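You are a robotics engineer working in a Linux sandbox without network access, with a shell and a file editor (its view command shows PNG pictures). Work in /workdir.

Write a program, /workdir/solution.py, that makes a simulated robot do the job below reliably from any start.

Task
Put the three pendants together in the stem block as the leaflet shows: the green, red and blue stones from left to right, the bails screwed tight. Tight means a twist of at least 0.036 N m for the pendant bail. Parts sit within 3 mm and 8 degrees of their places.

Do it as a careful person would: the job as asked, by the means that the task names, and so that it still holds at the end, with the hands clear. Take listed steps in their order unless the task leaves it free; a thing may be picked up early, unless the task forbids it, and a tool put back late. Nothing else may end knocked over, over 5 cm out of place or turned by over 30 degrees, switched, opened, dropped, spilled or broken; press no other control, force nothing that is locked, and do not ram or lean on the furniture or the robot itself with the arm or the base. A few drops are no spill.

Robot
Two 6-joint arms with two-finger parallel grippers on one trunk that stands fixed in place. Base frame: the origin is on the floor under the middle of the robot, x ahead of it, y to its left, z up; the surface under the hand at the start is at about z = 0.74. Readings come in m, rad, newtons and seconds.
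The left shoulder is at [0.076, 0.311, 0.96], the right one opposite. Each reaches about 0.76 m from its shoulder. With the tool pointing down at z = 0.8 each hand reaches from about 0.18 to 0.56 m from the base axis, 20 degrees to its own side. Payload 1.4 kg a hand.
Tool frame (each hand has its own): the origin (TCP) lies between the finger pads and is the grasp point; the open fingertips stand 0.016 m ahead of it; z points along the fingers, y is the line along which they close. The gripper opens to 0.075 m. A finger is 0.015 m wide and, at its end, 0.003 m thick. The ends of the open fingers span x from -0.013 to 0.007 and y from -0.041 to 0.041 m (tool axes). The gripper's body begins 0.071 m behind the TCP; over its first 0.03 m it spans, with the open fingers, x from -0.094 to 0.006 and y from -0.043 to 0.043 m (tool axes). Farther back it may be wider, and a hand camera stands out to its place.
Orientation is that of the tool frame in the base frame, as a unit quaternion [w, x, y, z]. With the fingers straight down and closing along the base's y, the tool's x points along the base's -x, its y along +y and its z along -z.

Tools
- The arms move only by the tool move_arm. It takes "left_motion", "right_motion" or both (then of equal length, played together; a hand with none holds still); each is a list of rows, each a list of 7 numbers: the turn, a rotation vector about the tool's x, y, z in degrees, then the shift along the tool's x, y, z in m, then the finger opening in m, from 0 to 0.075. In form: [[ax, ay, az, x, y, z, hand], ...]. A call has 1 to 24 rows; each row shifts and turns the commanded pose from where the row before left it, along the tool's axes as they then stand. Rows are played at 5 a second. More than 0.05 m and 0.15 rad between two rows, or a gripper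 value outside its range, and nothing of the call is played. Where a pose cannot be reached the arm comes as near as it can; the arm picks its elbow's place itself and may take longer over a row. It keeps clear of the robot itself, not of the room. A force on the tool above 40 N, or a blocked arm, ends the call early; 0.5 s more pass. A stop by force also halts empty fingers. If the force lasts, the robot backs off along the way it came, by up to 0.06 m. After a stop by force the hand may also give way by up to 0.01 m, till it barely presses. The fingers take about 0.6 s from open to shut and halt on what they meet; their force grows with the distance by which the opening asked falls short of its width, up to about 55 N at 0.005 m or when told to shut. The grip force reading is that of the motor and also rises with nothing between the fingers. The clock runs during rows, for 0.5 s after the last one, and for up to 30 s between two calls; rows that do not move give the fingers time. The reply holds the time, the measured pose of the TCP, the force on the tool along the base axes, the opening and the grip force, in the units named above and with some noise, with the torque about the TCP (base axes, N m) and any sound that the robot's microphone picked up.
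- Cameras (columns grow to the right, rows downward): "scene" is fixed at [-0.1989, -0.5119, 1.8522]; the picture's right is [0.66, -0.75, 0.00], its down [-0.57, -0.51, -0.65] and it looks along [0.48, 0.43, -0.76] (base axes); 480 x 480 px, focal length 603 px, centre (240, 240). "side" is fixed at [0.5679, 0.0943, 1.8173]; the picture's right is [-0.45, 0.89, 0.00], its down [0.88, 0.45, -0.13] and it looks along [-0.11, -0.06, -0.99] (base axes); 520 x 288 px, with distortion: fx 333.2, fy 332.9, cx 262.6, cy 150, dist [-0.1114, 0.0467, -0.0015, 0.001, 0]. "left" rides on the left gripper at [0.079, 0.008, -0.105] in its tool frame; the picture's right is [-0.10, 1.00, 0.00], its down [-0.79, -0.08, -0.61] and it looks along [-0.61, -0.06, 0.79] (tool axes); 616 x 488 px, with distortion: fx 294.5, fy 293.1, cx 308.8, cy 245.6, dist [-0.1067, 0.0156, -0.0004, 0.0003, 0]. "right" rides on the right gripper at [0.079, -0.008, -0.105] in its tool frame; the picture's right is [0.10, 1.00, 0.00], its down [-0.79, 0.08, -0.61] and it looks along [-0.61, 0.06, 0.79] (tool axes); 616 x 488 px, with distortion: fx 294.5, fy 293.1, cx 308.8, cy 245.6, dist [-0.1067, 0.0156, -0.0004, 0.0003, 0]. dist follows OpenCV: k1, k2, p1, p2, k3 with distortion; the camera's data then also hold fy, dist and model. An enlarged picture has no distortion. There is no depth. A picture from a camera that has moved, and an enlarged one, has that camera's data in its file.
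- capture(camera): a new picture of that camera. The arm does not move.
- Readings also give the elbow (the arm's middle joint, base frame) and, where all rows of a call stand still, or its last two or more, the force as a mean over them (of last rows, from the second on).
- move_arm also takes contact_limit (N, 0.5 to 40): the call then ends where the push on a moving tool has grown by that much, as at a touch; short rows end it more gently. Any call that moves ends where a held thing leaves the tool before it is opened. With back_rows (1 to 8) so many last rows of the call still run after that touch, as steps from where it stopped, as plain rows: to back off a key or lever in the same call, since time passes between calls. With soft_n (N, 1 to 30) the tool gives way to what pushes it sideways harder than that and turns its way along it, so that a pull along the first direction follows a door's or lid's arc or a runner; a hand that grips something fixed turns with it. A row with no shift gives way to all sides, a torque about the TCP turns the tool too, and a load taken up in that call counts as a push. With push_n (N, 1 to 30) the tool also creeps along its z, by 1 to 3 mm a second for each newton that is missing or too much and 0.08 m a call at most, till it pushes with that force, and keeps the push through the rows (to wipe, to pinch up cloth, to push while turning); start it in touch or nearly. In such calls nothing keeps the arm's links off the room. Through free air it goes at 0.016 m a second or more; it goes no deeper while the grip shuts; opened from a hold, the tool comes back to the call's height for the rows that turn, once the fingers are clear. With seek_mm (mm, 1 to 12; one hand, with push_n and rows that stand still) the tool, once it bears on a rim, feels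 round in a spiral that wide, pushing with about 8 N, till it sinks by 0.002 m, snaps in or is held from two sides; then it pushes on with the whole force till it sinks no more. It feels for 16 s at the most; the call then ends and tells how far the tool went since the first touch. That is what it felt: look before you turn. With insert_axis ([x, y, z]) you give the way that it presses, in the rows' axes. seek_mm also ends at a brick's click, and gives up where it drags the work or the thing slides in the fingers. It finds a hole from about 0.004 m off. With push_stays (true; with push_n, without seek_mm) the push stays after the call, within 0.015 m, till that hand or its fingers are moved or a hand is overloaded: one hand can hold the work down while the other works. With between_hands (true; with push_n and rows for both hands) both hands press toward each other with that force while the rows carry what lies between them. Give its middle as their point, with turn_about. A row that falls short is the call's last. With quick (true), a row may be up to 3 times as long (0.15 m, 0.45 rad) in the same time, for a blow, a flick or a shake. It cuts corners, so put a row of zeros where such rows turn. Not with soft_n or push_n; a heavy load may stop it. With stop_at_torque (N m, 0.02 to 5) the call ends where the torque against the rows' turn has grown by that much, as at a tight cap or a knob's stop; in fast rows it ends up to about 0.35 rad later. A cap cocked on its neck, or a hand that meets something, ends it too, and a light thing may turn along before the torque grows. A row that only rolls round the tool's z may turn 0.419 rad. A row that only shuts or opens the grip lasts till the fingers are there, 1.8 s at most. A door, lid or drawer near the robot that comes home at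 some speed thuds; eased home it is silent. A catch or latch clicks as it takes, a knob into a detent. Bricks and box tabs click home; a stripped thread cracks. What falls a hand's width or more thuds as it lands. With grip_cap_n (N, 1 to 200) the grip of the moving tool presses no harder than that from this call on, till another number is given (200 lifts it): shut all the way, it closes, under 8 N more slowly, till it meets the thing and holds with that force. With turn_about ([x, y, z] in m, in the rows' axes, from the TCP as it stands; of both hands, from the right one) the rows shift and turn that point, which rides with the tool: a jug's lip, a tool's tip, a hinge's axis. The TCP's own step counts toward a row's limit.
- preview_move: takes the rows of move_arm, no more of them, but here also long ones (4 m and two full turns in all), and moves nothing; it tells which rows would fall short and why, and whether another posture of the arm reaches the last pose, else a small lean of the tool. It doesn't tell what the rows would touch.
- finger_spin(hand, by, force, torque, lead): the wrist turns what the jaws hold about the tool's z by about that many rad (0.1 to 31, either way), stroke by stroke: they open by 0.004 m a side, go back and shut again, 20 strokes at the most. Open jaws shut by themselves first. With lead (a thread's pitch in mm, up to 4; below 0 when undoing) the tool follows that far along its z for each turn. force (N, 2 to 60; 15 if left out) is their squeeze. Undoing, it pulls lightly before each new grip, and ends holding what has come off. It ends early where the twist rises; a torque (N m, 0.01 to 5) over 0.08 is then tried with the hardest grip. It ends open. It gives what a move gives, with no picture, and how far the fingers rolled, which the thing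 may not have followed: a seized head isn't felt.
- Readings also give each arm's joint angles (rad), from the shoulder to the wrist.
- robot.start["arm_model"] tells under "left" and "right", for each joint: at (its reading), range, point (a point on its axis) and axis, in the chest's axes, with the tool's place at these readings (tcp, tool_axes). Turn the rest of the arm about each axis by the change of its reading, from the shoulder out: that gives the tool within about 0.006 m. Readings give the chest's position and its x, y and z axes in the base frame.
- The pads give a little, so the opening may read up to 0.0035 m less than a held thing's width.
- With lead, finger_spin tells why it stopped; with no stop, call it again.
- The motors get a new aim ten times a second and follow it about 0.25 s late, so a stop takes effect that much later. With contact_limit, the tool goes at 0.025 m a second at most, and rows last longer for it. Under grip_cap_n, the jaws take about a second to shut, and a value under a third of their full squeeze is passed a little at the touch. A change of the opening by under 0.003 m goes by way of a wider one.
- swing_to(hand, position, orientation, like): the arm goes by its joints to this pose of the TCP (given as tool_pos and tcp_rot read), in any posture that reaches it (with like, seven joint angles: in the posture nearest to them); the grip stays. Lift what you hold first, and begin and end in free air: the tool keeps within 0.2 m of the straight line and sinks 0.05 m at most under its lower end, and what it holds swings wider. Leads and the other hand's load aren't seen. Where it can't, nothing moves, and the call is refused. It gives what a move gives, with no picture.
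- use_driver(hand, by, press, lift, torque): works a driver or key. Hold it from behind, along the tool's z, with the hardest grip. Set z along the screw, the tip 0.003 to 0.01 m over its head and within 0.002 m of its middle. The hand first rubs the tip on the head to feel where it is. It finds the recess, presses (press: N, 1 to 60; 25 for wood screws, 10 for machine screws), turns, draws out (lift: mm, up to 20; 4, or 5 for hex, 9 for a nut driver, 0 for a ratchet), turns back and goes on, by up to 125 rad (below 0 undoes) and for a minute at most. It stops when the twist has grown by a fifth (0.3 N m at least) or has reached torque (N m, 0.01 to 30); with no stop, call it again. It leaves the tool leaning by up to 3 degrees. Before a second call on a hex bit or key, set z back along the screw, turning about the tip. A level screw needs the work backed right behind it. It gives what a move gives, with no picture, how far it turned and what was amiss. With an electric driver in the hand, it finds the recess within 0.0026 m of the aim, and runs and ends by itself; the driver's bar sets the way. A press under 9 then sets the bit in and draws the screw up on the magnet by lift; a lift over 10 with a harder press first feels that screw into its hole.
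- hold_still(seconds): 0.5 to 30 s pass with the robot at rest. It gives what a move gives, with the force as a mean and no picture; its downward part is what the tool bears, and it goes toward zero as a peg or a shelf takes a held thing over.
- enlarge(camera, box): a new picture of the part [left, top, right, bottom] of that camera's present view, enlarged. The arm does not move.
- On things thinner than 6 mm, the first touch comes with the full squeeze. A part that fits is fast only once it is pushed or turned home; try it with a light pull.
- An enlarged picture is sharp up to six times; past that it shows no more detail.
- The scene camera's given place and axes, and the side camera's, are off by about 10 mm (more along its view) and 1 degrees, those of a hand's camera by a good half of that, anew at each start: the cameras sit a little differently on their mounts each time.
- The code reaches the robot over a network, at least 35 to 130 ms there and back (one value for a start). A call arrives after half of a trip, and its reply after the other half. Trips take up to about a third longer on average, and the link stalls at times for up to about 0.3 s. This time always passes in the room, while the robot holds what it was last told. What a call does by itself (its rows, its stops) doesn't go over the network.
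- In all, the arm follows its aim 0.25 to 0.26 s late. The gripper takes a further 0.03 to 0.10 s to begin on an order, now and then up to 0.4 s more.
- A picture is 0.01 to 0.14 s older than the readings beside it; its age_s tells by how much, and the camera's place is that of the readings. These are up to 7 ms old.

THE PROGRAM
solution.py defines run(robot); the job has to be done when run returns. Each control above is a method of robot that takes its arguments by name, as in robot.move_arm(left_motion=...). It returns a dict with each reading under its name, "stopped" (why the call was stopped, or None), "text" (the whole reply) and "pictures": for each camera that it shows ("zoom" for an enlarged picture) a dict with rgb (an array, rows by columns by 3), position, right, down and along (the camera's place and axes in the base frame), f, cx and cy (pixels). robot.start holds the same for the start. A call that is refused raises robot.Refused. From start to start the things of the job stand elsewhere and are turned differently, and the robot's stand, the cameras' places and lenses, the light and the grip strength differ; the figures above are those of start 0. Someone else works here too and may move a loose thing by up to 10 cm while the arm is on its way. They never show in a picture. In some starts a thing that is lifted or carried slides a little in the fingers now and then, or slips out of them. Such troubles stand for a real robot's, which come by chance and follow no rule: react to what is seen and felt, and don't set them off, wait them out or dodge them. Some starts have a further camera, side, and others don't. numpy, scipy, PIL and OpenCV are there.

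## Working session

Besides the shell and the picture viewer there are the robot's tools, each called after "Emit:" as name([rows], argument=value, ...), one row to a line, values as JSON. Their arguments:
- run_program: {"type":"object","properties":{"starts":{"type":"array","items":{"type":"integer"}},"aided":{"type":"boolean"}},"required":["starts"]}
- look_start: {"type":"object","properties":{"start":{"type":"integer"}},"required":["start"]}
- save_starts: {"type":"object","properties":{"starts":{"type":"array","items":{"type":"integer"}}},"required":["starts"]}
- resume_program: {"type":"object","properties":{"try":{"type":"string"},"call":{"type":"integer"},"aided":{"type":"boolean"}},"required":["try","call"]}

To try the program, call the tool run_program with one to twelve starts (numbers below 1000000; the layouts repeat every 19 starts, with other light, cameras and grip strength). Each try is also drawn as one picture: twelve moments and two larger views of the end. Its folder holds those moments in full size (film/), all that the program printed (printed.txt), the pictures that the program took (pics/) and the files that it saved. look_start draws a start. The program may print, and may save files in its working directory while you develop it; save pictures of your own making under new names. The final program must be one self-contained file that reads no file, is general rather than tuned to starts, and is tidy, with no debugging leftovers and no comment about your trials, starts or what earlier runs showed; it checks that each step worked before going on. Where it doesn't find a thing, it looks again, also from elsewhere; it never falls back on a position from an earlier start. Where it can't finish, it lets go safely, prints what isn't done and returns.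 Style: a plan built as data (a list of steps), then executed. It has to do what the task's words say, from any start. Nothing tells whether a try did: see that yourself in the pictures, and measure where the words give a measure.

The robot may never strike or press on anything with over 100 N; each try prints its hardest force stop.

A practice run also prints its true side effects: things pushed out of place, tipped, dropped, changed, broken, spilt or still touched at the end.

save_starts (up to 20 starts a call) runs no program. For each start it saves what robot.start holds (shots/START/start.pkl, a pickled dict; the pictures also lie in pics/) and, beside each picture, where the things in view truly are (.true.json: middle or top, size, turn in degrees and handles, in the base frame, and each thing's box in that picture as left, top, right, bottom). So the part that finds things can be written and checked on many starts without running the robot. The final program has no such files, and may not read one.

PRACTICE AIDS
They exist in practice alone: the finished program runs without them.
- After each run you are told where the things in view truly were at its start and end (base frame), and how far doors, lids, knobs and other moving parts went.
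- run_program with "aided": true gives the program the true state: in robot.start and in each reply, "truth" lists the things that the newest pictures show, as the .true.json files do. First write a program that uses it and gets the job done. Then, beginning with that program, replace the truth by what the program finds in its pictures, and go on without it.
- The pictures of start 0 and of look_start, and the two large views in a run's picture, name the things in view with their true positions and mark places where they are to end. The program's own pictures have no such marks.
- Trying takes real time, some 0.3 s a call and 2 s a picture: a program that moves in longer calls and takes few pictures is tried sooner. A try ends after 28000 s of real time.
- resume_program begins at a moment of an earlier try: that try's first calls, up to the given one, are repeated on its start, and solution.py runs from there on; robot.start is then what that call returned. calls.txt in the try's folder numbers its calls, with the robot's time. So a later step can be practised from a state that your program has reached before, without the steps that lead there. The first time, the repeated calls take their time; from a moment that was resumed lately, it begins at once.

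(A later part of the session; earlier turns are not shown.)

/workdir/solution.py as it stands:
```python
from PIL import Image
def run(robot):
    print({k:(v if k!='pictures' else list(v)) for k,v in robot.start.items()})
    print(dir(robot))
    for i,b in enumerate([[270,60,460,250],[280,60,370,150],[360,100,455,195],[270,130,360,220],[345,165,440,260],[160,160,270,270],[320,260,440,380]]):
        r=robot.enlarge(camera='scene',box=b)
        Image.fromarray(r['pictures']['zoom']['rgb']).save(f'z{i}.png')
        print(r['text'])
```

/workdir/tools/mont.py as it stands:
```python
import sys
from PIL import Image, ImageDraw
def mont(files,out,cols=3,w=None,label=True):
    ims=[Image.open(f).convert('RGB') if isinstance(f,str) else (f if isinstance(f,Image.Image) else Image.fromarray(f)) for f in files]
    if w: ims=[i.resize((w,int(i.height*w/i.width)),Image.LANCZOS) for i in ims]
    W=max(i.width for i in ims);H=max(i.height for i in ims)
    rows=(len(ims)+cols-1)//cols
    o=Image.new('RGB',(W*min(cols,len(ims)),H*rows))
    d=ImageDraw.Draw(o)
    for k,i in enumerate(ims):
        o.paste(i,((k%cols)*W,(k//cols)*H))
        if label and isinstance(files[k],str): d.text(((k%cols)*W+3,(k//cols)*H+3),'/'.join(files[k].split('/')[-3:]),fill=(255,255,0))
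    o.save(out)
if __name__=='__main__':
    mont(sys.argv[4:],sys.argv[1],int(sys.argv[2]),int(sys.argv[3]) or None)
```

View /workdir/tmp/m.png

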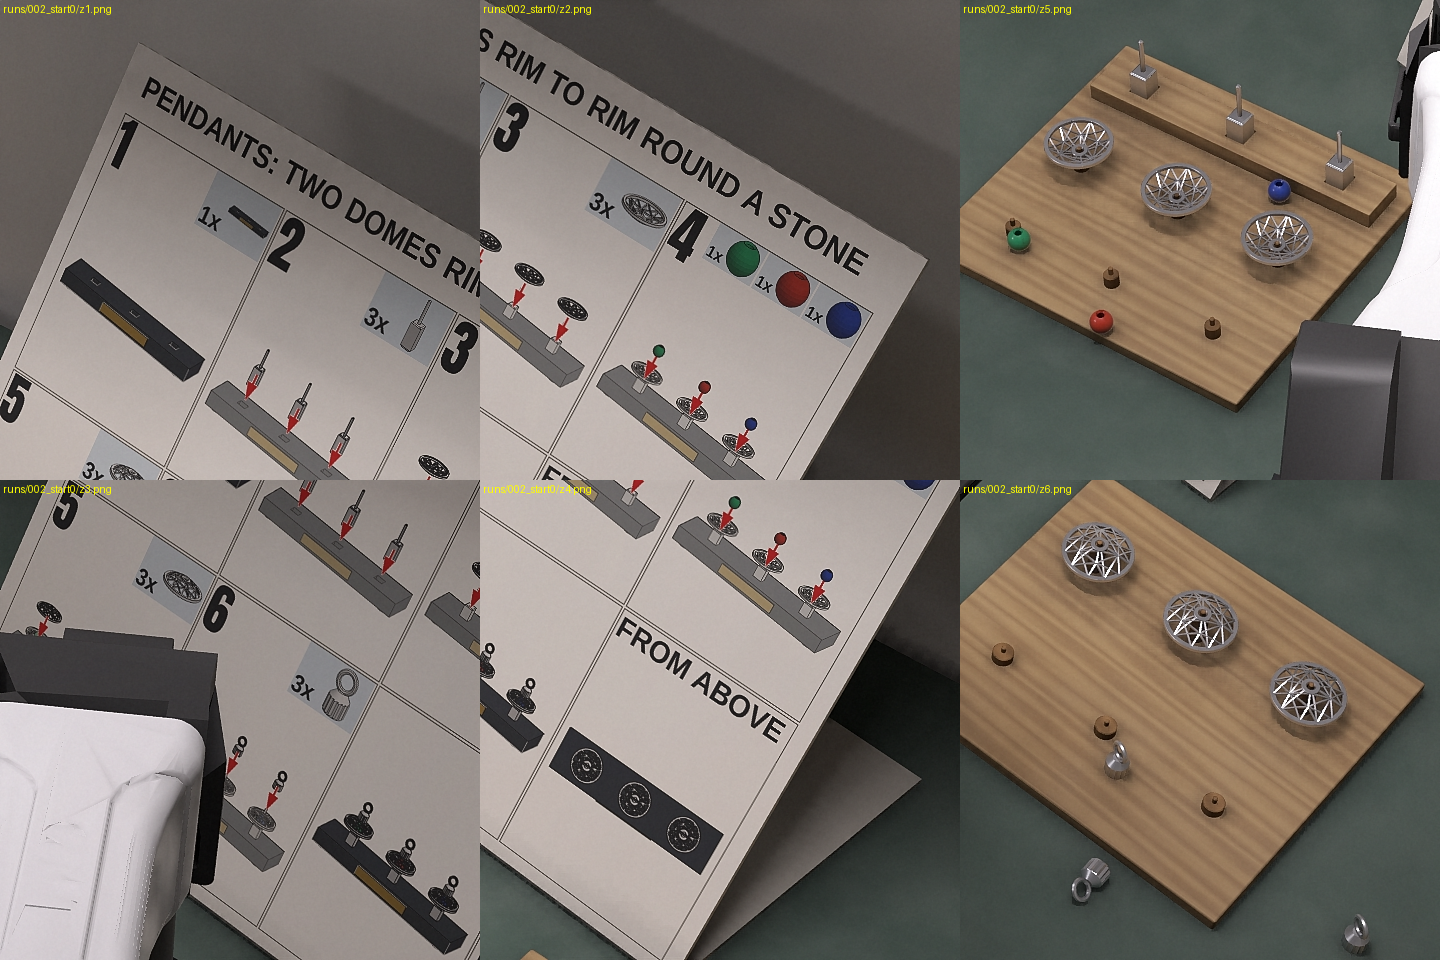

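```bash
cd /workdir; cat > tools/lay.py <<'E'
import json,glob,pickle,sys
def truth(s):
    T={}
    for f in sorted(glob.glob(f'shots/{s}/pics/*.true.json')):
        for t in json.load(open(f))['things']:
            T[(t['name'],tuple(t['centre']))]=t
    return list(T.values())
if __name__=='__main__':
  for s in map(int,sys.argv[1:]):
    T=truth(s);d=pickle.load(open(f'shots/{s}/start.pkl','rb'))
    print('==',s,len(T),d['left_tool_pos'],d['right_tool_pos'],d['chest position'],d['pictures']['scene']['position'])
    for n in ['stem block','pendant stem','pierced dome','stone','bail']:
        print('  ',n,' | '.join(f"{t['name'][0] if n=='stone' else ''}{t['centre'][0]:.3f} {t['centre'][1]:.3f} {t['centre'][2]:.3f} y{t['yaw']:.0f} t{t['tilt']}" for t in T if n in t['name']), set(tuple(t['size']) for t in T if n in t['name']) if n!='pierced dome' else '')
E
python tools/lay.py $(seq 0 18)
```

```text
== 0 16 [0.2582, 0.469, 0.9623] [0.3128, -0.1121, 0.9641] [-0.0, 0.0, 0.96] [-0.1989 -0.5119  1.8522]
   stem block 0.436 0.025 0.750 y36 t0 {(0.22, 0.055, 0.02)}
   pendant stem 0.584 0.328 0.774 y-82 t0 | 0.594 0.259 0.774 y-82 t0 | 0.603 0.189 0.774 y-82 t0 {(0.012, 0.012, 0.05)}
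   pierced dome 0.519 0.319 0.765 y-82 t180 | 0.577 -0.156 0.767 y-92 t0 | 0.529 0.250 0.765 y-82 t180 | 0.575 -0.226 0.767 y-92 t0 | 0.539 0.180 0.765 y-82 t180 | 0.572 -0.296 0.767 y-92 t0 
   stone g0.450 0.300 0.755 y54 t2 | r0.436 0.220 0.755 y158 t0 | b0.577 0.213 0.755 y0 t0 {(0.013, 0.013, 0.013)}
   bail 0.473 -0.242 0.761 y63 t0 | 0.409 -0.268 0.746 y90 t89 | 0.472 -0.389 0.752 y55 t0 {(0.012, 0.012, 0.024)}
== 1 16 [0.2627, 0.4634, 1.0046] [0.2656, -0.4634, 0.9909] [-0.0001, -0.0001, 0.96] [ 0.0851 -0.4117  1.6851]
   stem block 0.535 0.009 0.750 y-118 t0 {(0.22, 0.055, 0.02)}
   pendant stem 0.595 0.340 0.774 y-90 t0 | 0.595 0.270 0.774 y-90 t0 | 0.595 0.200 0.774 y-90 t0 {(0.012, 0.012, 0.05)}
   pierced dome 0.530 0.340 0.765 y-90 t180 | 0.554 -0.198 0.767 y-98 t0 | 0.530 0.270 0.765 y-90 t180 | 0.544 -0.267 0.767 y-98 t0 | 0.530 0.200 0.765 y-90 t180 | 0.534 -0.336 0.767 y-98 t0 
   stone g0.591 0.152 0.746 y122 t0 | r0.481 0.400 0.746 y105 t0 | b0.555 0.388 0.746 y-13 t0 {(0.013, 0.013, 0.013)}
   bail 0.506 -0.204 0.761 y8 t0 | 0.452 -0.214 0.761 y30 t0 | 0.499 -0.287 0.761 y-120 t0 {(0.012, 0.012, 0.024)}
== 2 16 [0.262, 0.4677, 0.9616] [0.3056, -0.1333, 0.9924] [0.0, -0.0001, 0.96] [ 0.5879 -0.5637  1.5426]
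   stem block 0.493 0.011 0.750 y-84 t0 {(0.22, 0.055, 0.02)}
   pendant stem 0.595 0.340 0.774 y-90 t0 | 0.595 0.270 0.774 y-90 t0 | 0.595 0.200 0.774 y-90 t0 {(0.012, 0.012, 0.05)}
   pierced dome 0.530 0.340 0.765 y-90 t180 | 0.563 -0.178 0.767 y-88 t0 | 0.530 0.270 0.765 y-90 t180 | 0.565 -0.248 0.767 y-88 t0 | 0.530 0.200 0.765 y-90 t180 | 0.567 -0.318 0.767 y-88 t0 
   stone g0.619 0.135 0.746 y34 t0 | r0.429 0.094 0.746 y46 t0 | b0.416 0.228 0.746 y-115 t0 {(0.013, 0.013, 0.013)}
   bail 0.444 -0.119 0.746 y0 t89 | 0.373 -0.208 0.752 y165 t0 | 0.377 -0.280 0.752 y37 t0 {(0.012, 0.012, 0.024)}
== 3 16 [0.2414, 0.4905, 0.9617] [0.2582, -0.0918, 1.0082] [0.0, 0.0002, 0.9599] [0.3309 0.927  1.1857]
   stem block 0.541 0.055 0.750 y23 t0 {(0.22, 0.055, 0.02)}
   pendant stem 0.609 0.447 0.774 y-96 t0 | 0.602 0.377 0.774 y-96 t0 | 0.595 0.307 0.774 y-96 t0 {(0.012, 0.012, 0.05)}
   pierced dome 0.544 0.453 0.765 y-96 t180 | 0.590 -0.083 0.767 y-94 t0 | 0.537 0.384 0.765 y-96 t180 | 0.585 -0.153 0.767 y-94 t0 | 0.530 0.314 0.765 y-96 t180 | 0.580 -0.222 0.767 y-94 t0 
   stone g0.556 0.194 0.746 y18 t0 | r0.459 0.167 0.746 y110 t0 | b0.429 0.393 0.746 y-165 t0 {(0.013, 0.013, 0.013)}
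   bail 0.369 -0.081 0.752 y131 t0 | 0.405 -0.213 0.752 y161 t0 | 0.420 -0.290 0.752 y-157 t0 {(0.012, 0.012, 0.024)}
== 4 16 [0.2721, 0.4461, 1.0135] [0.25, -0.4747, 1.0132] [-0.0002, -0.0, 0.96] [0.3869 1.0466 1.6675]
   stem block 0.506 -0.061 0.750 y-164 t0 {(0.22, 0.055, 0.02)}
   pendant stem 0.598 0.346 0.774 y-104 t0 | 0.581 0.278 0.774 y-104 t0 | 0.564 0.210 0.774 y-104 t0 {(0.012, 0.012, 0.05)}
   pierced dome 0.535 0.362 0.765 y-104 t180 | 0.572 -0.205 0.767 y-90 t0 | 0.518 0.294 0.765 y-104 t180 | 0.571 -0.275 0.767 y-90 t0 | 0.501 0.226 0.765 y-104 t180 | 0.571 -0.345 0.767 y-90 t0 
   stone g0.470 0.075 0.746 y57 t0 | r0.690 0.307 0.746 y120 t0 | b0.578 0.121 0.746 y126 t0 {(0.013, 0.013, 0.013)}
   bail 0.411 -0.253 0.746 y95 t89 | 0.393 -0.249 0.752 y-62 t0 | 0.399 -0.364 0.752 y66 t0 {(0.012, 0.012, 0.024)}
== 5 16 [0.2352, 0.4944, 0.9626] [0.255, -0.0935, 1.011] [-0.0, 0.0, 0.9599] [0.3415 1.1526 1.5408]
   stem block 0.539 0.128 0.750 y37 t0 {(0.22, 0.055, 0.02)}
   pendant stem 0.595 0.440 0.774 y-90 t0 | 0.595 0.370 0.774 y-90 t0 | 0.595 0.300 0.774 y-90 t0 {(0.012, 0.012, 0.05)}
   pierced dome 0.530 0.440 0.765 y-90 t180 | 0.573 -0.080 0.767 y-89 t0 | 0.530 0.370 0.765 y-90 t180 | 0.575 -0.150 0.767 y-89 t0 | 0.530 0.300 0.765 y-90 t180 | 0.576 -0.219 0.767 y-89 t0 
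   stone g0.380 0.134 0.746 y-34 t0 | r0.587 0.263 0.755 y172 t0 | b0.482 0.491 0.746 y-14 t0 {(0.013, 0.013, 0.013)}
   bail 0.498 -0.054 0.761 y-83 t0 | 0.416 -0.208 0.746 y-10 t89 | 0.471 -0.289 0.752 y143 t0 {(0.012, 0.012, 0.024)}
== 6 16 [0.2589, 0.4656, 0.962] [0.3067, -0.1281, 0.9634] [-0.0001, -0.0001, 0.9599] [ 0.542  -0.5376  1.6283]
   stem block 0.556 -0.009 0.750 y119 t0 {(0.22, 0.055, 0.02)}
   pendant stem 0.602 0.335 0.774 y-89 t0 | 0.603 0.265 0.774 y-89 t0 | 0.605 0.195 0.774 y-89 t0 {(0.012, 0.012, 0.05)}
   pierced dome 0.537 0.334 0.765 y-89 t180 | 0.570 -0.180 0.767 y-90 t0 | 0.538 0.264 0.765 y-89 t180 | 0.570 -0.250 0.767 y-90 t0 | 0.540 0.194 0.765 y-89 t180 | 0.570 -0.320 0.767 y-90 t0 
   stone g0.395 0.341 0.746 y152 t97 | r0.451 0.009 0.746 y162 t0 | b0.452 0.366 0.755 y62 t0 {(0.013, 0.013, 0.013)}
   bail 0.422 -0.175 0.752 y63 t0 | 0.416 -0.278 0.752 y-34 t0 | 0.567 -0.385 0.752 y96 t0 {(0.012, 0.012, 0.024)}
== 7 16 [0.2679, 0.4554, 1.0214] [0.2603, -0.4705, 0.9996] [-0.0002, 0.0001, 0.9601] [0.4233 0.7866 1.4002]
   stem block 0.434 0.024 0.750 y23 t0 {(0.22, 0.055, 0.02)}
   pendant stem 0.612 0.356 0.774 y-95 t0 | 0.607 0.286 0.774 y-95 t0 | 0.601 0.217 0.774 y-95 t0 {(0.012, 0.012, 0.05)}
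   pierced dome 0.548 0.361 0.765 y-95 t180 | 0.580 -0.179 0.767 y-87 t0 | 0.542 0.292 0.765 y-95 t180 | 0.583 -0.249 0.767 y-87 t0 | 0.536 0.222 0.765 y-95 t180 | 0.586 -0.319 0.767 y-87 t0 
   stone g0.473 -0.056 0.746 y101 t0 | r0.543 -0.032 0.746 y162 t0 | b0.606 0.126 0.746 y110 t0 {(0.013, 0.013, 0.013)}
   bail 0.394 -0.219 0.752 y116 t0 | 0.516 -0.253 0.761 y-129 t0 | 0.474 -0.287 0.761 y-52 t0 {(0.012, 0.012, 0.024)}
== 8 16 [0.2578, 0.4707, 1.0079] [0.2688, -0.454, 1.0152] [0.0001, 0.0, 0.9601] [0.5877 0.7296 1.5231]
   stem block 0.468 0.010 0.750 y179 t0 {(0.22, 0.055, 0.02)}
   pendant stem 0.595 0.340 0.774 y-90 t0 | 0.595 0.270 0.774 y-90 t0 | 0.595 0.200 0.774 y-90 t0 {(0.012, 0.012, 0.05)}
   pierced dome 0.530 0.340 0.765 y-90 t180 | 0.570 -0.180 0.767 y-90 t0 | 0.530 0.270 0.765 y-90 t180 | 0.570 -0.250 0.767 y-90 t0 | 0.530 0.200 0.765 y-90 t180 | 0.570 -0.320 0.767 y-90 t0 
   stone g0.689 0.347 0.746 y-47 t97 | r0.435 0.237 0.755 y37 t0 | b0.457 0.397 0.746 y-119 t0 {(0.013, 0.013, 0.013)}
   bail 0.468 -0.119 0.746 y14 t89 | 0.418 -0.251 0.752 y-144 t0 | 0.432 -0.334 0.761 y-146 t0 {(0.012, 0.012, 0.024)}
== 9 16 [0.2617, 0.4653, 0.9958] [0.2655, -0.4628, 0.9602] [0.0001, -0.0001, 0.96] [ 0.109  -0.4363  1.6897]
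   stem block 0.437 -0.021 0.750 y148 t0 {(0.22, 0.055, 0.02)}
   pendant stem 0.595 0.340 0.774 y-90 t0 | 0.595 0.270 0.774 y-90 t0 | 0.595 0.200 0.774 y-90 t0 {(0.012, 0.012, 0.05)}
   pierced dome 0.530 0.340 0.765 y-90 t180 | 0.570 -0.180 0.767 y-90 t0 | 0.530 0.270 0.765 y-90 t180 | 0.570 -0.250 0.767 y-90 t0 | 0.530 0.200 0.765 y-90 t180 | 0.570 -0.320 0.767 y-90 t0 
   stone g0.655 0.300 0.746 y-126 t0 | r0.523 -0.022 0.746 y55 t0 | b0.413 0.183 0.746 y171 t0 {(0.013, 0.013, 0.013)}
   bail 0.432 -0.183 0.761 y46 t0 | 0.408 -0.277 0.752 y-169 t0 | 0.555 -0.379 0.752 y152 t0 {(0.012, 0.012, 0.024)}
== 10 16 [0.2663, 0.4556, 1.002] [0.2994, -0.1468, 0.9622] [-0.0002, -0.0, 0.96] [0.6111 0.7855 1.4335]
   stem block 0.499 0.009 0.750 y-87 t0 {(0.22, 0.055, 0.02)}
   pendant stem 0.591 0.362 0.774 y-80 t0 | 0.603 0.293 0.774 y-80 t0 | 0.615 0.224 0.774 y-80 t0 {(0.012, 0.012, 0.05)}
   pierced dome 0.527 0.351 0.765 y-80 t180 | 0.555 -0.177 0.767 y-90 t0 | 0.539 0.282 0.765 y-80 t180 | 0.555 -0.247 0.767 y-90 t0 | 0.551 0.213 0.765 y-80 t180 | 0.556 -0.317 0.767 y-90 t0 
   stone g0.542 0.065 0.746 y-80 t83 | r0.446 0.363 0.755 y118 t0 | b0.433 -0.005 0.746 y-10 t0 {(0.013, 0.013, 0.013)}
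   bail 0.557 -0.116 0.746 y-179 t89 | 0.493 -0.309 0.761 y-123 t0 | 0.447 -0.382 0.746 y13 t89 {(0.012, 0.012, 0.024)}
== 11 16 [0.3108, 0.2403, 0.9621] [0.3141, -0.1094, 0.9851] [0.0001, -0.0, 0.96] [0.1892 0.9165 1.0873]
   stem block 0.548 0.051 0.750 y53 t0 {(0.22, 0.055, 0.02)}
   pendant stem 0.591 0.377 0.774 y-94 t0 | 0.586 0.307 0.774 y-94 t0 | 0.582 0.238 0.774 y-94 t0 {(0.012, 0.012, 0.05)}
   pierced dome 0.526 0.381 0.765 y-94 t180 | 0.587 -0.156 0.767 y-104 t0 | 0.521 0.312 0.765 y-94 t180 | 0.570 -0.224 0.767 y-104 t0 | 0.517 0.242 0.765 y-94 t180 | 0.554 -0.292 0.767 y-104 t0 
   stone g0.485 0.471 0.746 y-136 t0 | r0.376 0.379 0.746 y32 t0 | b0.454 0.213 0.755 y5 t0 {(0.013, 0.013, 0.013)}
   bail 0.462 -0.096 0.761 y98 t0 | 0.460 -0.165 0.761 y28 t0 | 0.444 -0.248 0.761 y101 t0 {(0.012, 0.012, 0.024)}
== 12 16 [0.2368, 0.4962, 1.0123] [0.2666, -0.0644, 0.9924] [0.0001, -0.0, 0.96] [0.5856 1.1299 1.6244]
   stem block 0.502 0.105 0.750 y177 t0 {(0.22, 0.055, 0.02)}
   pendant stem 0.600 0.447 0.774 y-95 t0 | 0.594 0.377 0.774 y-95 t0 | 0.588 0.307 0.774 y-95 t0 {(0.012, 0.012, 0.05)}
   pierced dome 0.535 0.452 0.765 y-95 t180 | 0.582 -0.110 0.767 y-86 t0 | 0.529 0.383 0.765 y-95 t180 | 0.586 -0.180 0.767 y-86 t0 | 0.523 0.313 0.765 y-95 t180 | 0.591 -0.249 0.767 y-86 t0 
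   stone g0.614 0.184 0.746 y-118 t0 | r0.443 0.403 0.755 y92 t0 | b0.459 0.170 0.746 y41 t0 {(0.013, 0.013, 0.013)}
   bail 0.412 -0.006 0.752 y-139 t0 | 0.398 -0.108 0.752 y167 t0 | 0.415 -0.243 0.752 y22 t0 {(0.012, 0.012, 0.024)}
== 13 16 [0.3051, 0.2516, 0.9627] [0.2945, -0.4126, 0.9606] [-0.0001, -0.0002, 0.9599] [ 0.263  -0.2136  1.8023]
   stem block 0.352 0.121 0.750 y-47 t0 {(0.22, 0.055, 0.02)}
   pendant stem 0.606 0.459 0.774 y-91 t0 | 0.604 0.389 0.774 y-91 t0 | 0.603 0.319 0.774 y-91 t0 {(0.012, 0.012, 0.05)}
   pierced dome 0.541 0.461 0.765 y-91 t180 | 0.584 -0.127 0.767 y-98 t0 | 0.539 0.391 0.765 y-91 t180 | 0.574 -0.196 0.767 y-98 t0 | 0.538 0.321 0.765 y-91 t180 | 0.564 -0.265 0.767 y-98 t0 
   stone g0.414 0.316 0.746 y-35 t0 | r0.607 0.038 0.746 y-177 t0 | s0.539 0.391 0.752 y-91 t0 {(0.22, 0.2, 0.025), (0.013, 0.013, 0.013)}
   bail 0.502 0.012 0.752 y117 t0 | 0.453 -0.021 0.752 y-4 t0 | 0.523 -0.218 0.761 y69 t0 {(0.012, 0.012, 0.024)}
== 14 16 [0.3218, 0.0933, 0.9634] [0.3233, -0.225, 0.9631] [0.0001, 0.0, 0.9599] [ 0.6453 -0.627   1.5074]
   stem block 0.402 -0.038 0.750 y142 t0 {(0.22, 0.055, 0.02)}
   pendant stem 0.592 0.300 0.774 y-97 t0 | 0.583 0.230 0.774 y-97 t0 | 0.575 0.161 0.774 y-97 t0 {(0.012, 0.012, 0.05)}
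   pierced dome 0.527 0.308 0.765 y-97 t180 | 0.585 -0.229 0.767 y-94 t0 | 0.519 0.238 0.765 y-97 t180 | 0.580 -0.298 0.767 y-94 t0 | 0.510 0.169 0.765 y-97 t180 | 0.575 -0.368 0.767 y-94 t0 
   stone g0.385 0.074 0.746 y-7 t0 | r0.535 0.035 0.746 y105 t0 | b0.447 0.084 0.746 y93 t0 {(0.013, 0.013, 0.013)}
   bail 0.397 -0.189 0.752 y63 t0 | 0.524 -0.277 0.761 y-74 t0 | 0.459 -0.393 0.761 y166 t0 {(0.012, 0.012, 0.024)}
== 15 16 [0.2636, 0.4619, 0.9625] [0.2627, -0.4655, 0.9611] [-0.0, -0.0001, 0.9598] [0.2601 0.9152 1.0608]
   stem block 0.509 -0.041 0.750 y167 t0 {(0.22, 0.055, 0.02)}
   pendant stem 0.615 0.266 0.774 y-92 t0 | 0.612 0.196 0.774 y-92 t0 | 0.610 0.127 0.774 y-92 t0 {(0.012, 0.012, 0.05)}
   pierced dome 0.550 0.269 0.765 y-92 t180 | 0.579 -0.235 0.767 y-89 t0 | 0.547 0.199 0.765 y-92 t180 | 0.580 -0.305 0.767 y-89 t0 | 0.545 0.129 0.765 y-92 t180 | 0.581 -0.375 0.767 y-89 t0 
   stone g0.522 0.381 0.746 y-16 t0 | r0.501 0.227 0.755 y-76 t0 | b0.446 0.052 0.746 y-168 t0 {(0.013, 0.013, 0.013)}
   bail 0.525 -0.120 0.752 y-43 t0 | 0.415 -0.239 0.752 y88 t0 | 0.367 -0.272 0.752 y162 t0 {(0.012, 0.012, 0.024)}
== 16 16 [0.2723, 0.4492, 1.0031] [0.2901, -0.1652, 1.0072] [0.0, 0.0001, 0.96] [0.2643 0.5186 1.6708]
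   stem block 0.551 -0.028 0.750 y37 t0 {(0.22, 0.055, 0.02)}
   pendant stem 0.601 0.316 0.774 y-99 t0 | 0.590 0.247 0.774 y-99 t0 | 0.578 0.178 0.774 y-99 t0 {(0.012, 0.012, 0.05)}
   pierced dome 0.537 0.326 0.765 y-99 t180 | 0.590 -0.250 0.767 y-94 t0 | 0.525 0.257 0.765 y-99 t180 | 0.585 -0.320 0.767 y-94 t0 | 0.514 0.188 0.765 y-99 t180 | 0.581 -0.390 0.767 y-94 t0 
   stone g0.379 0.253 0.746 y-154 t0 | r0.389 0.060 0.746 y2 t0 | b0.633 0.064 0.746 y1 t0 {(0.013, 0.013, 0.013)}
   bail 0.385 -0.235 0.752 y123 t0 | 0.513 -0.391 0.761 y0 t0 | 0.465 -0.459 0.752 y-60 t0 {(0.012, 0.012, 0.024)}
== 17 16 [0.2599, 0.4698, 1.0109] [0.2981, -0.1501, 0.9909] [-0.0, -0.0001, 0.9599] [ 0.5299 -0.5942  1.5584]
   stem block 0.483 -0.056 0.750 y10 t0 {(0.22, 0.055, 0.02)}
   pendant stem 0.583 0.354 0.774 y-90 t0 | 0.584 0.284 0.774 y-90 t0 | 0.584 0.214 0.774 y-90 t0 {(0.012, 0.012, 0.05)}
   pierced dome 0.518 0.354 0.765 y-90 t180 | 0.567 -0.167 0.767 y-89 t0 | 0.519 0.284 0.765 y-90 t180 | 0.569 -0.237 0.767 y-89 t0 | 0.519 0.214 0.765 y-90 t180 | 0.570 -0.307 0.767 y-89 t0 
   stone g0.387 0.392 0.746 y-65 t0 | r0.391 0.041 0.746 y136 t0 | b0.541 0.143 0.746 y170 t0 {(0.013, 0.013, 0.013)}
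   bail 0.383 -0.237 0.752 y98 t0 | 0.384 -0.271 0.752 y-157 t0 | 0.543 -0.371 0.752 y-172 t0 {(0.012, 0.012, 0.024)}
== 18 16 [0.271, 0.4501, 1.0058] [0.3353, -0.2078, 0.9632] [-0.0002, 0.0001, 0.9602] [0.2547 0.227  1.7573]
   stem block 0.481 0.005 0.750 y-6 t0 {(0.22, 0.055, 0.02)}
   pendant stem 0.613 0.317 0.774 y-93 t0 | 0.608 0.247 0.774 y-93 t0 | 0.604 0.177 0.774 y-93 t0 {(0.012, 0.012, 0.05)}
   pierced dome 0.548 0.321 0.765 y-93 t180 | 0.557 -0.157 0.767 y-87 t0 | 0.544 0.251 0.765 y-93 t180 | 0.560 -0.227 0.767 y-87 t0 | 0.539 0.181 0.765 y-93 t180 | 0.564 -0.297 0.767 y-87 t0 
   stone g0.650 -0.006 0.746 y-152 t0 | r0.524 0.391 0.746 y-173 t0 | b0.682 0.308 0.746 y96 t0 {(0.013, 0.013, 0.013)}
   bail 0.432 -0.189 0.761 y166 t0 | 0.451 -0.284 0.761 y158 t0 | 0.427 -0.338 0.761 y-23 t0 {(0.012, 0.012, 0.024)}
```

```bash
cd /workdir; python tools/mont.py tmp/m.png 5 380 $(for i in $(seq 0 18); do echo shots/$i/pics/000_scene.png; done)
```

```text
(no output)
```

View /workdir/tmp/m.png

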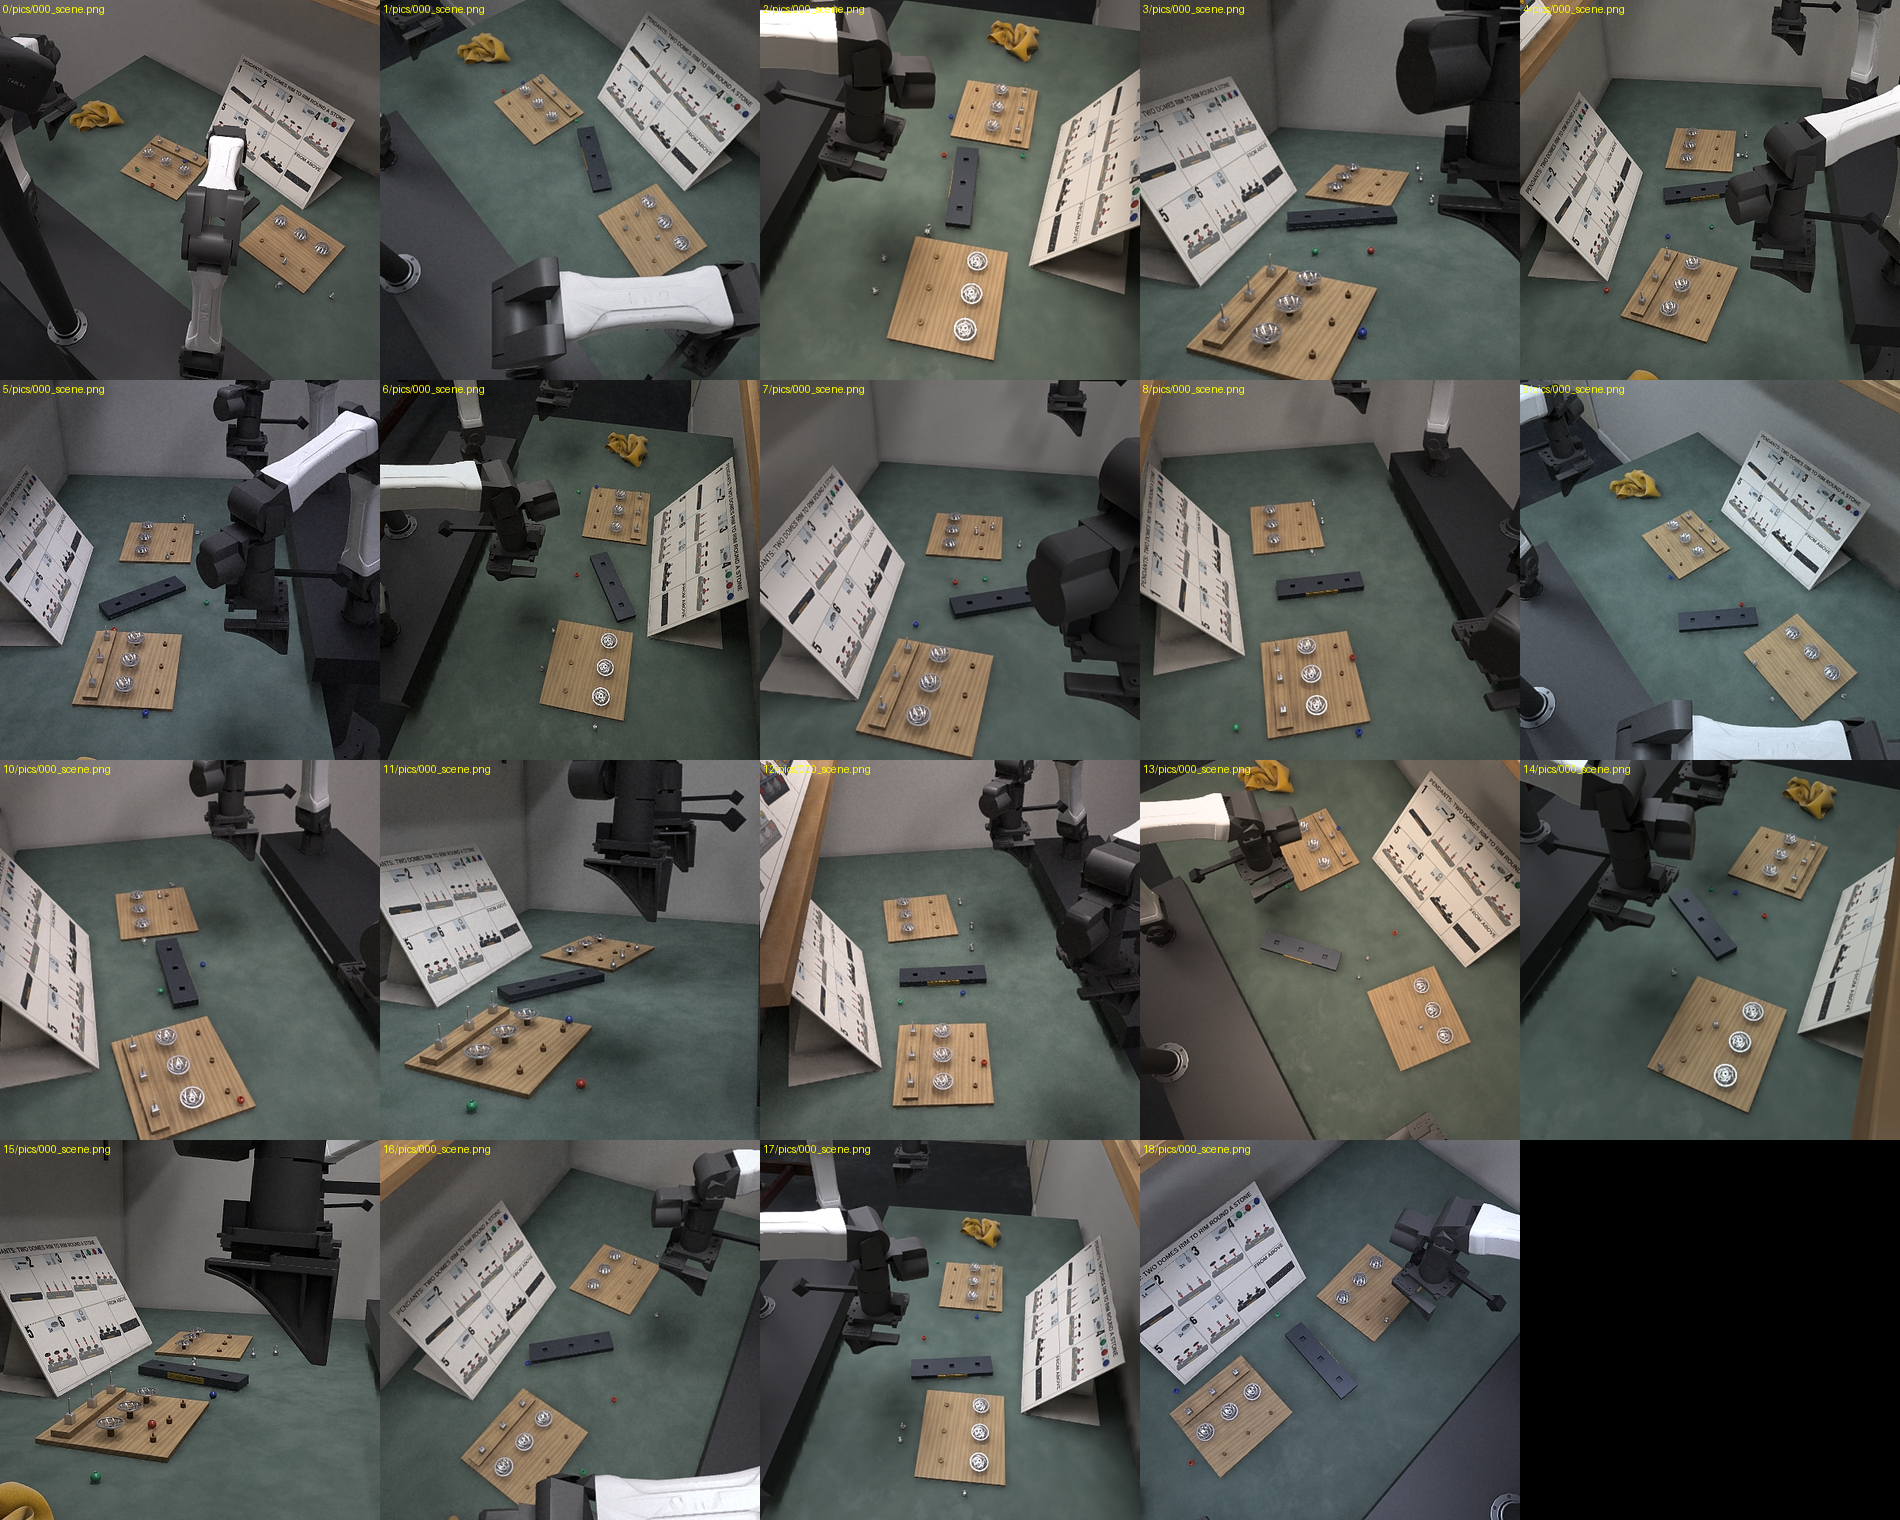

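```bash
cd /workdir; mkdir -p src; cat > src/base0.py <<'E'
import time, pickle
import numpy as np
from scipy.spatial.transform import Rotation as Rot
from PIL import Image
np.set_printoptions(precision=4,suppress=True,linewidth=200)
def rv(v): return Rot.from_rotvec(v).as_matrix()
def lg(R): return Rot.from_matrix(R).as_rotvec()
def qm(q): return Rot.from_quat([q[1],q[2],q[3],q[0]]).as_matrix()
DOWN=np.diag([-1.,1,-1])
def ori(yaw,tilt=0,side=0):
    return rv([0,0,np.radians(yaw)])@rv([0,-np.radians(tilt),0])@rv([np.radians(side),0,0])@DOWN
class Arm:
    def __init__(s,robot,name):
        s.r=robot;s.n=name;s.last=robot.start
        s.p=np.array(robot.start[name+'_tool_pos']);s.R=qm(robot.start[name+'_tcp_rot']);s.w=0.075
    def read(s):
        return np.array(s.last[s.n+'_tool_pos']),qm(s.last[s.n+'_tcp_rot'])
    def go(s,p=None,R=None,w=None,step=0.03,still=0,n=None,**kw):
        p=s.p if p is None else np.array(p,float);R=s.R if R is None else R;w=s.w if w is None else w
        a=lg(s.R.T@R)
        n=n or int(max(1,np.ceil(np.linalg.norm(p-s.p)/step),np.ceil(np.linalg.norm(a)/0.14)))
        rows=[];Rk=s.R
        for k in range(n):
            rows.append([*np.degrees(a/n),*(Rk.T@(p-s.p)/n),w]);Rk=Rk@rv(a/n)
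        rows+=[[0]*6+[w]]*still
        t=time.time()
        for k in range(0,len(rows),24):
            s.last=s.r.move_arm(**{s.n+'_motion':[[float(x) for x in r] for r in rows[k:k+24]]},**kw)
        s.p,s.R,s.w=p,R,w
        pm,Rm=s.read()
        print(s.n[0],f"t={s.last['t']:.1f} real {time.time()-t:.1f}",'cmd',p,'err',(pm-p)*1e3,np.degrees(lg(Rm@R.T)).round(2),s.last['stopped'],s.last[s.n+'_force'],s.last[s.n+'_gripper_width'])
        return s.last
E
cat src/base0.py - > solution.py <<'E'
def run(robot):
    L=Arm(robot,'left');R=Arm(robot,'right')
    r=R.go([0.3,-0.35,0.96]);print(r['text']);print({k:v for k,v in r.items() if k not in('text','pictures')});print(type(r['pictures']),list(r['pictures']))
    for k,v in r['pictures'].items(): print(k,type(v),{a:b for a,b in v.items() if a!='rgb'})
    L.go([0.42,0.27,0.88],ori(0,0))
    t=time.time();r=robot.capture(camera='left');print(time.time()-t,r['text'],list(r))
    t=time.time();r=robot.hold_still(seconds=1);print(time.time()-t,r['text'],list(r))
    for d in [[1,0,0]]*5+[[-1,0,0]]*7+[[0,1,0]]*6+[[0,-1,0]]*8+[[0,0,1]]*8+[[0,0,-1]]*10:
        L.go(L.p+np.array(d)*0.001)
    L.go([0.53,0.27,0.83],ori(0,20))
    t=time.time();r=robot.enlarge(camera='left',box=[154,122,462,366]);print(time.time()-t,r['text'],list(r),{a:(b if a!='rgb' else b.shape) for a,b in r['pictures']['zoom'].items()})
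    L.go([0.595,0.27,0.83],ori(0,30))
    r=robot.enlarge(camera='left',box=[208,144,408,344]);print(r['pictures']['zoom']['rgb'].shape)
    L.go([0.49,0.01,0.83],ori(-30,30))
    r=robot.enlarge(camera='left',box=[0,0,616,488]);print(r['pictures']['zoom']['rgb'].shape)
E
```

```text
(no output)
```

Emit:
run_program(starts=[2])

```text
start 2: the program ran to its end; ended at 46 s after 54 calls; force stops 0; side effects: none; picture: runs/003_start2/film.png
truly, at the start (base frame, m): stem block middle [0.493, 0.011, 0.75], turned -84.0 degrees; pendant stem middle [0.595, 0.34, 0.774], turned -90.0 degrees; pierced dome middle [0.53, 0.34, 0.765], turned -90.0 degrees; green stone bead middle [0.619, 0.135, 0.746], turned 34.0 degrees; pierced dome middle [0.563, -0.178, 0.767], turned -88.0 degrees; pendant stem middle [0.595, 0.27, 0.774], turned -90.0 degrees; pierced dome middle [0.53, 0.27, 0.765], turned -90.0 degrees; red stone bead middle [0.429, 0.094, 0.746], turned 46.0 degrees; pierced dome middle [0.565, -0.248, 0.767], turned -88.0 degrees; pendant stem middle [0.595, 0.2, 0.774], turned -90.0 degrees; pierced dome middle [0.53, 0.2, 0.765], turned -90.0 degrees; blue stone bead middle [0.416, 0.228, 0.746], turned -115.0 degrees; pierced dome middle [0.567, -0.318, 0.767], turned -88.0 degrees; pendant bail middle [0.444, -0.119, 0.746], turned 0.0 degrees; pendant bail middle [0.373, -0.208, 0.752], turned 165.0 degrees; pendant bail middle [0.377, -0.28, 0.752], turned 37.0 degrees
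truly, at the end (base frame, m): stem block middle [0.493, 0.011, 0.75], turned -84.0 degrees; pendant stem middle [0.595, 0.34, 0.774], turned -90.0 degrees; pierced dome middle [0.53, 0.34, 0.765], turned -90.0 degrees; green stone bead middle [0.619, 0.135, 0.746], turned 34.0 degrees; pierced dome middle [0.563, -0.178, 0.767], turned -88.0 degrees; pendant stem middle [0.595, 0.27, 0.774], turned -90.0 degrees; pierced dome middle [0.53, 0.27, 0.765], turned -90.0 degrees; red stone bead middle [0.429, 0.094, 0.746], turned 46.0 degrees; pierced dome middle [0.565, -0.248, 0.767], turned -88.0 degrees; pendant stem middle [0.595, 0.2, 0.774], turned -90.0 degrees; pierced dome middle [0.53, 0.2, 0.765], turned -90.0 degrees; blue stone bead middle [0.416, 0.228, 0.746], turned -115.0 degrees; pierced dome middle [0.567, -0.318, 0.767], turned -88.0 degrees; pendant bail middle [0.444, -0.119, 0.746], turned 0.0 degrees; pendant bail middle [0.373, -0.208, 0.752], turned 165.0 degrees; pendant bail middle [0.377, -0.28, 0.752], turned 37.0 degrees
3.2, 0.4, -0.7] 0.075
l t=28.7 real 1.5 cmd [0.418 0.268 0.883] err [-1.2  0.8 -6.2] [0.11 0.92 0.  ] None [1.2, 1.4, -1.0] 0.075
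l t=29.5 real 0.8 cmd [0.418 0.268 0.884] err [-1.5  0.8 -7. ] [0.11 0.92 0.  ] None [0.2, 0.4, -2.0] 0.075
l t=30.4 real 1.1 cmd [0.418 0.268 0.885] err [-2.3  1.7 -7.6] [0.11 1.15 0.11] None [-3.2, 0.4, -1.6] 0.075
l t=31.2 real 0.8 cmd [0.418 0.268 0.886] err [-3.2  0.9 -7.5] [0.11 1.26 0.  ] None [1.0, 0.4, -1.7] 0.075
l t=32.0 real 0.8 cmd [0.418 0.268 0.887] err [-3.   0.8 -8. ] [0.11 1.26 0.  ] None [-0.1, 0.7, -1.7] 0.075
l t=32.8 real 0.8 cmd [0.418 0.268 0.888] err [-3.1  0.8 -7. ] [0.11 1.15 0.  ] None [0.5, 0.4, -1.4] 0.075
l t=33.5 real 0.8 cmd [0.418 0.268 0.887] err [-2.9  0.8 -6.1] [0.11 1.15 0.  ] None [-0.7, 0.3, -1.5] 0.075
l t=34.3 real 1.3 cmd [0.418 0.268 0.886] err [-2.7  0.8 -5.1] [0.11 1.15 0.  ] None [-2.0, 0.4, -1.1] 0.075
l t=35.3 real 1.0 cmd [0.418 0.268 0.885] err [-2.2  0.9 -4.2] [0.11 0.92 0.  ] None [1.7, -0.6, 0.3] 0.075
l t=36.1 real 0.8 cmd [0.418 0.268 0.884] err [-2.3  1.1 -3.3] [0.11 0.92 0.  ] None [1.8, 0.2, -0.9] 0.075
l t=36.9 real 0.8 cmd [0.418 0.268 0.883] err [-1.7  1.1 -2.4] [0.11 0.8  0.  ] None [3.4, 0.2, -0.3] 0.075
l t=37.6 real 0.7 cmd [0.418 0.268 0.882] err [-0.6  0.9 -1.5] [0.11 0.46 0.  ] None [2.9, -0.4, 0.7] 0.075
l t=38.4 real 0.7 cmd [0.418 0.268 0.881] err [-0.6  0.6 -0.5] [0.11 0.46 0.  ] None [2.7, 0.5, 0.1] 0.075
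l t=39.2 real 0.7 cmd [0.418 0.268 0.88 ] err [0.2 0.4 0.2] [0.11 0.34 0.  ] None [4.6, 0.4, 1.0] 0.075
l t=40.0 real 1.3 cmd [0.418 0.268 0.879] err [-0.1  0.7 -0.1] [0.11 0.34 0.  ] None [4.9, -0.4, 0.1] 0.075
l t=40.7 real 0.8 cmd [0.418 0.268 0.878] err [0.4 0.4 0.6] [0.   0.23 0.  ] None [2.8, 0.2, 0.0] 0.075
l t=42.3 real 1.6 cmd [0.53 0.27 0.83] err [-4.9 -2.2  1.9] [-0.43  0.55 -0.19] None [-5.5, 0.3, 0.4] 0.075
1.3913261890411377 1.89 times; it has an f, cx and cy of its own ['stopped', 'text', '1.89 times; it has an f, cx and cy of its own', 'pictures'] {'position': array([0.4159, 0.2768, 0.9045]), 'right': array([0.0953, 0.9951, 0.024 ]), 'down': array([ 0.5394, -0.0719,  0.839 ]), 'along': array([ 0.8367, -0.0671, -0.5436]), 'f': 556.7, 'cx': 309.8, 'cy': 246.9, 'age_s': 0.018, 'rgb': (488, 616, 3)}
l t=43.5 real 1.3 cmd [0.595 0.27  0.83 ] err [-3.8 -3.4  2.7] [-0.33  0.57 -0.09] None [-7.4, 0.2, -0.3] 0.075
(488, 616, 3)
l t=46.3 real 2.6 cmd [0.49 0.01 0.83] err [ 0.5 -0.9  4.8] [-0.72 -0.56 -0.16] None [-7.4, 4.1, 1.2] 0.075
(488, 616, 3)
```

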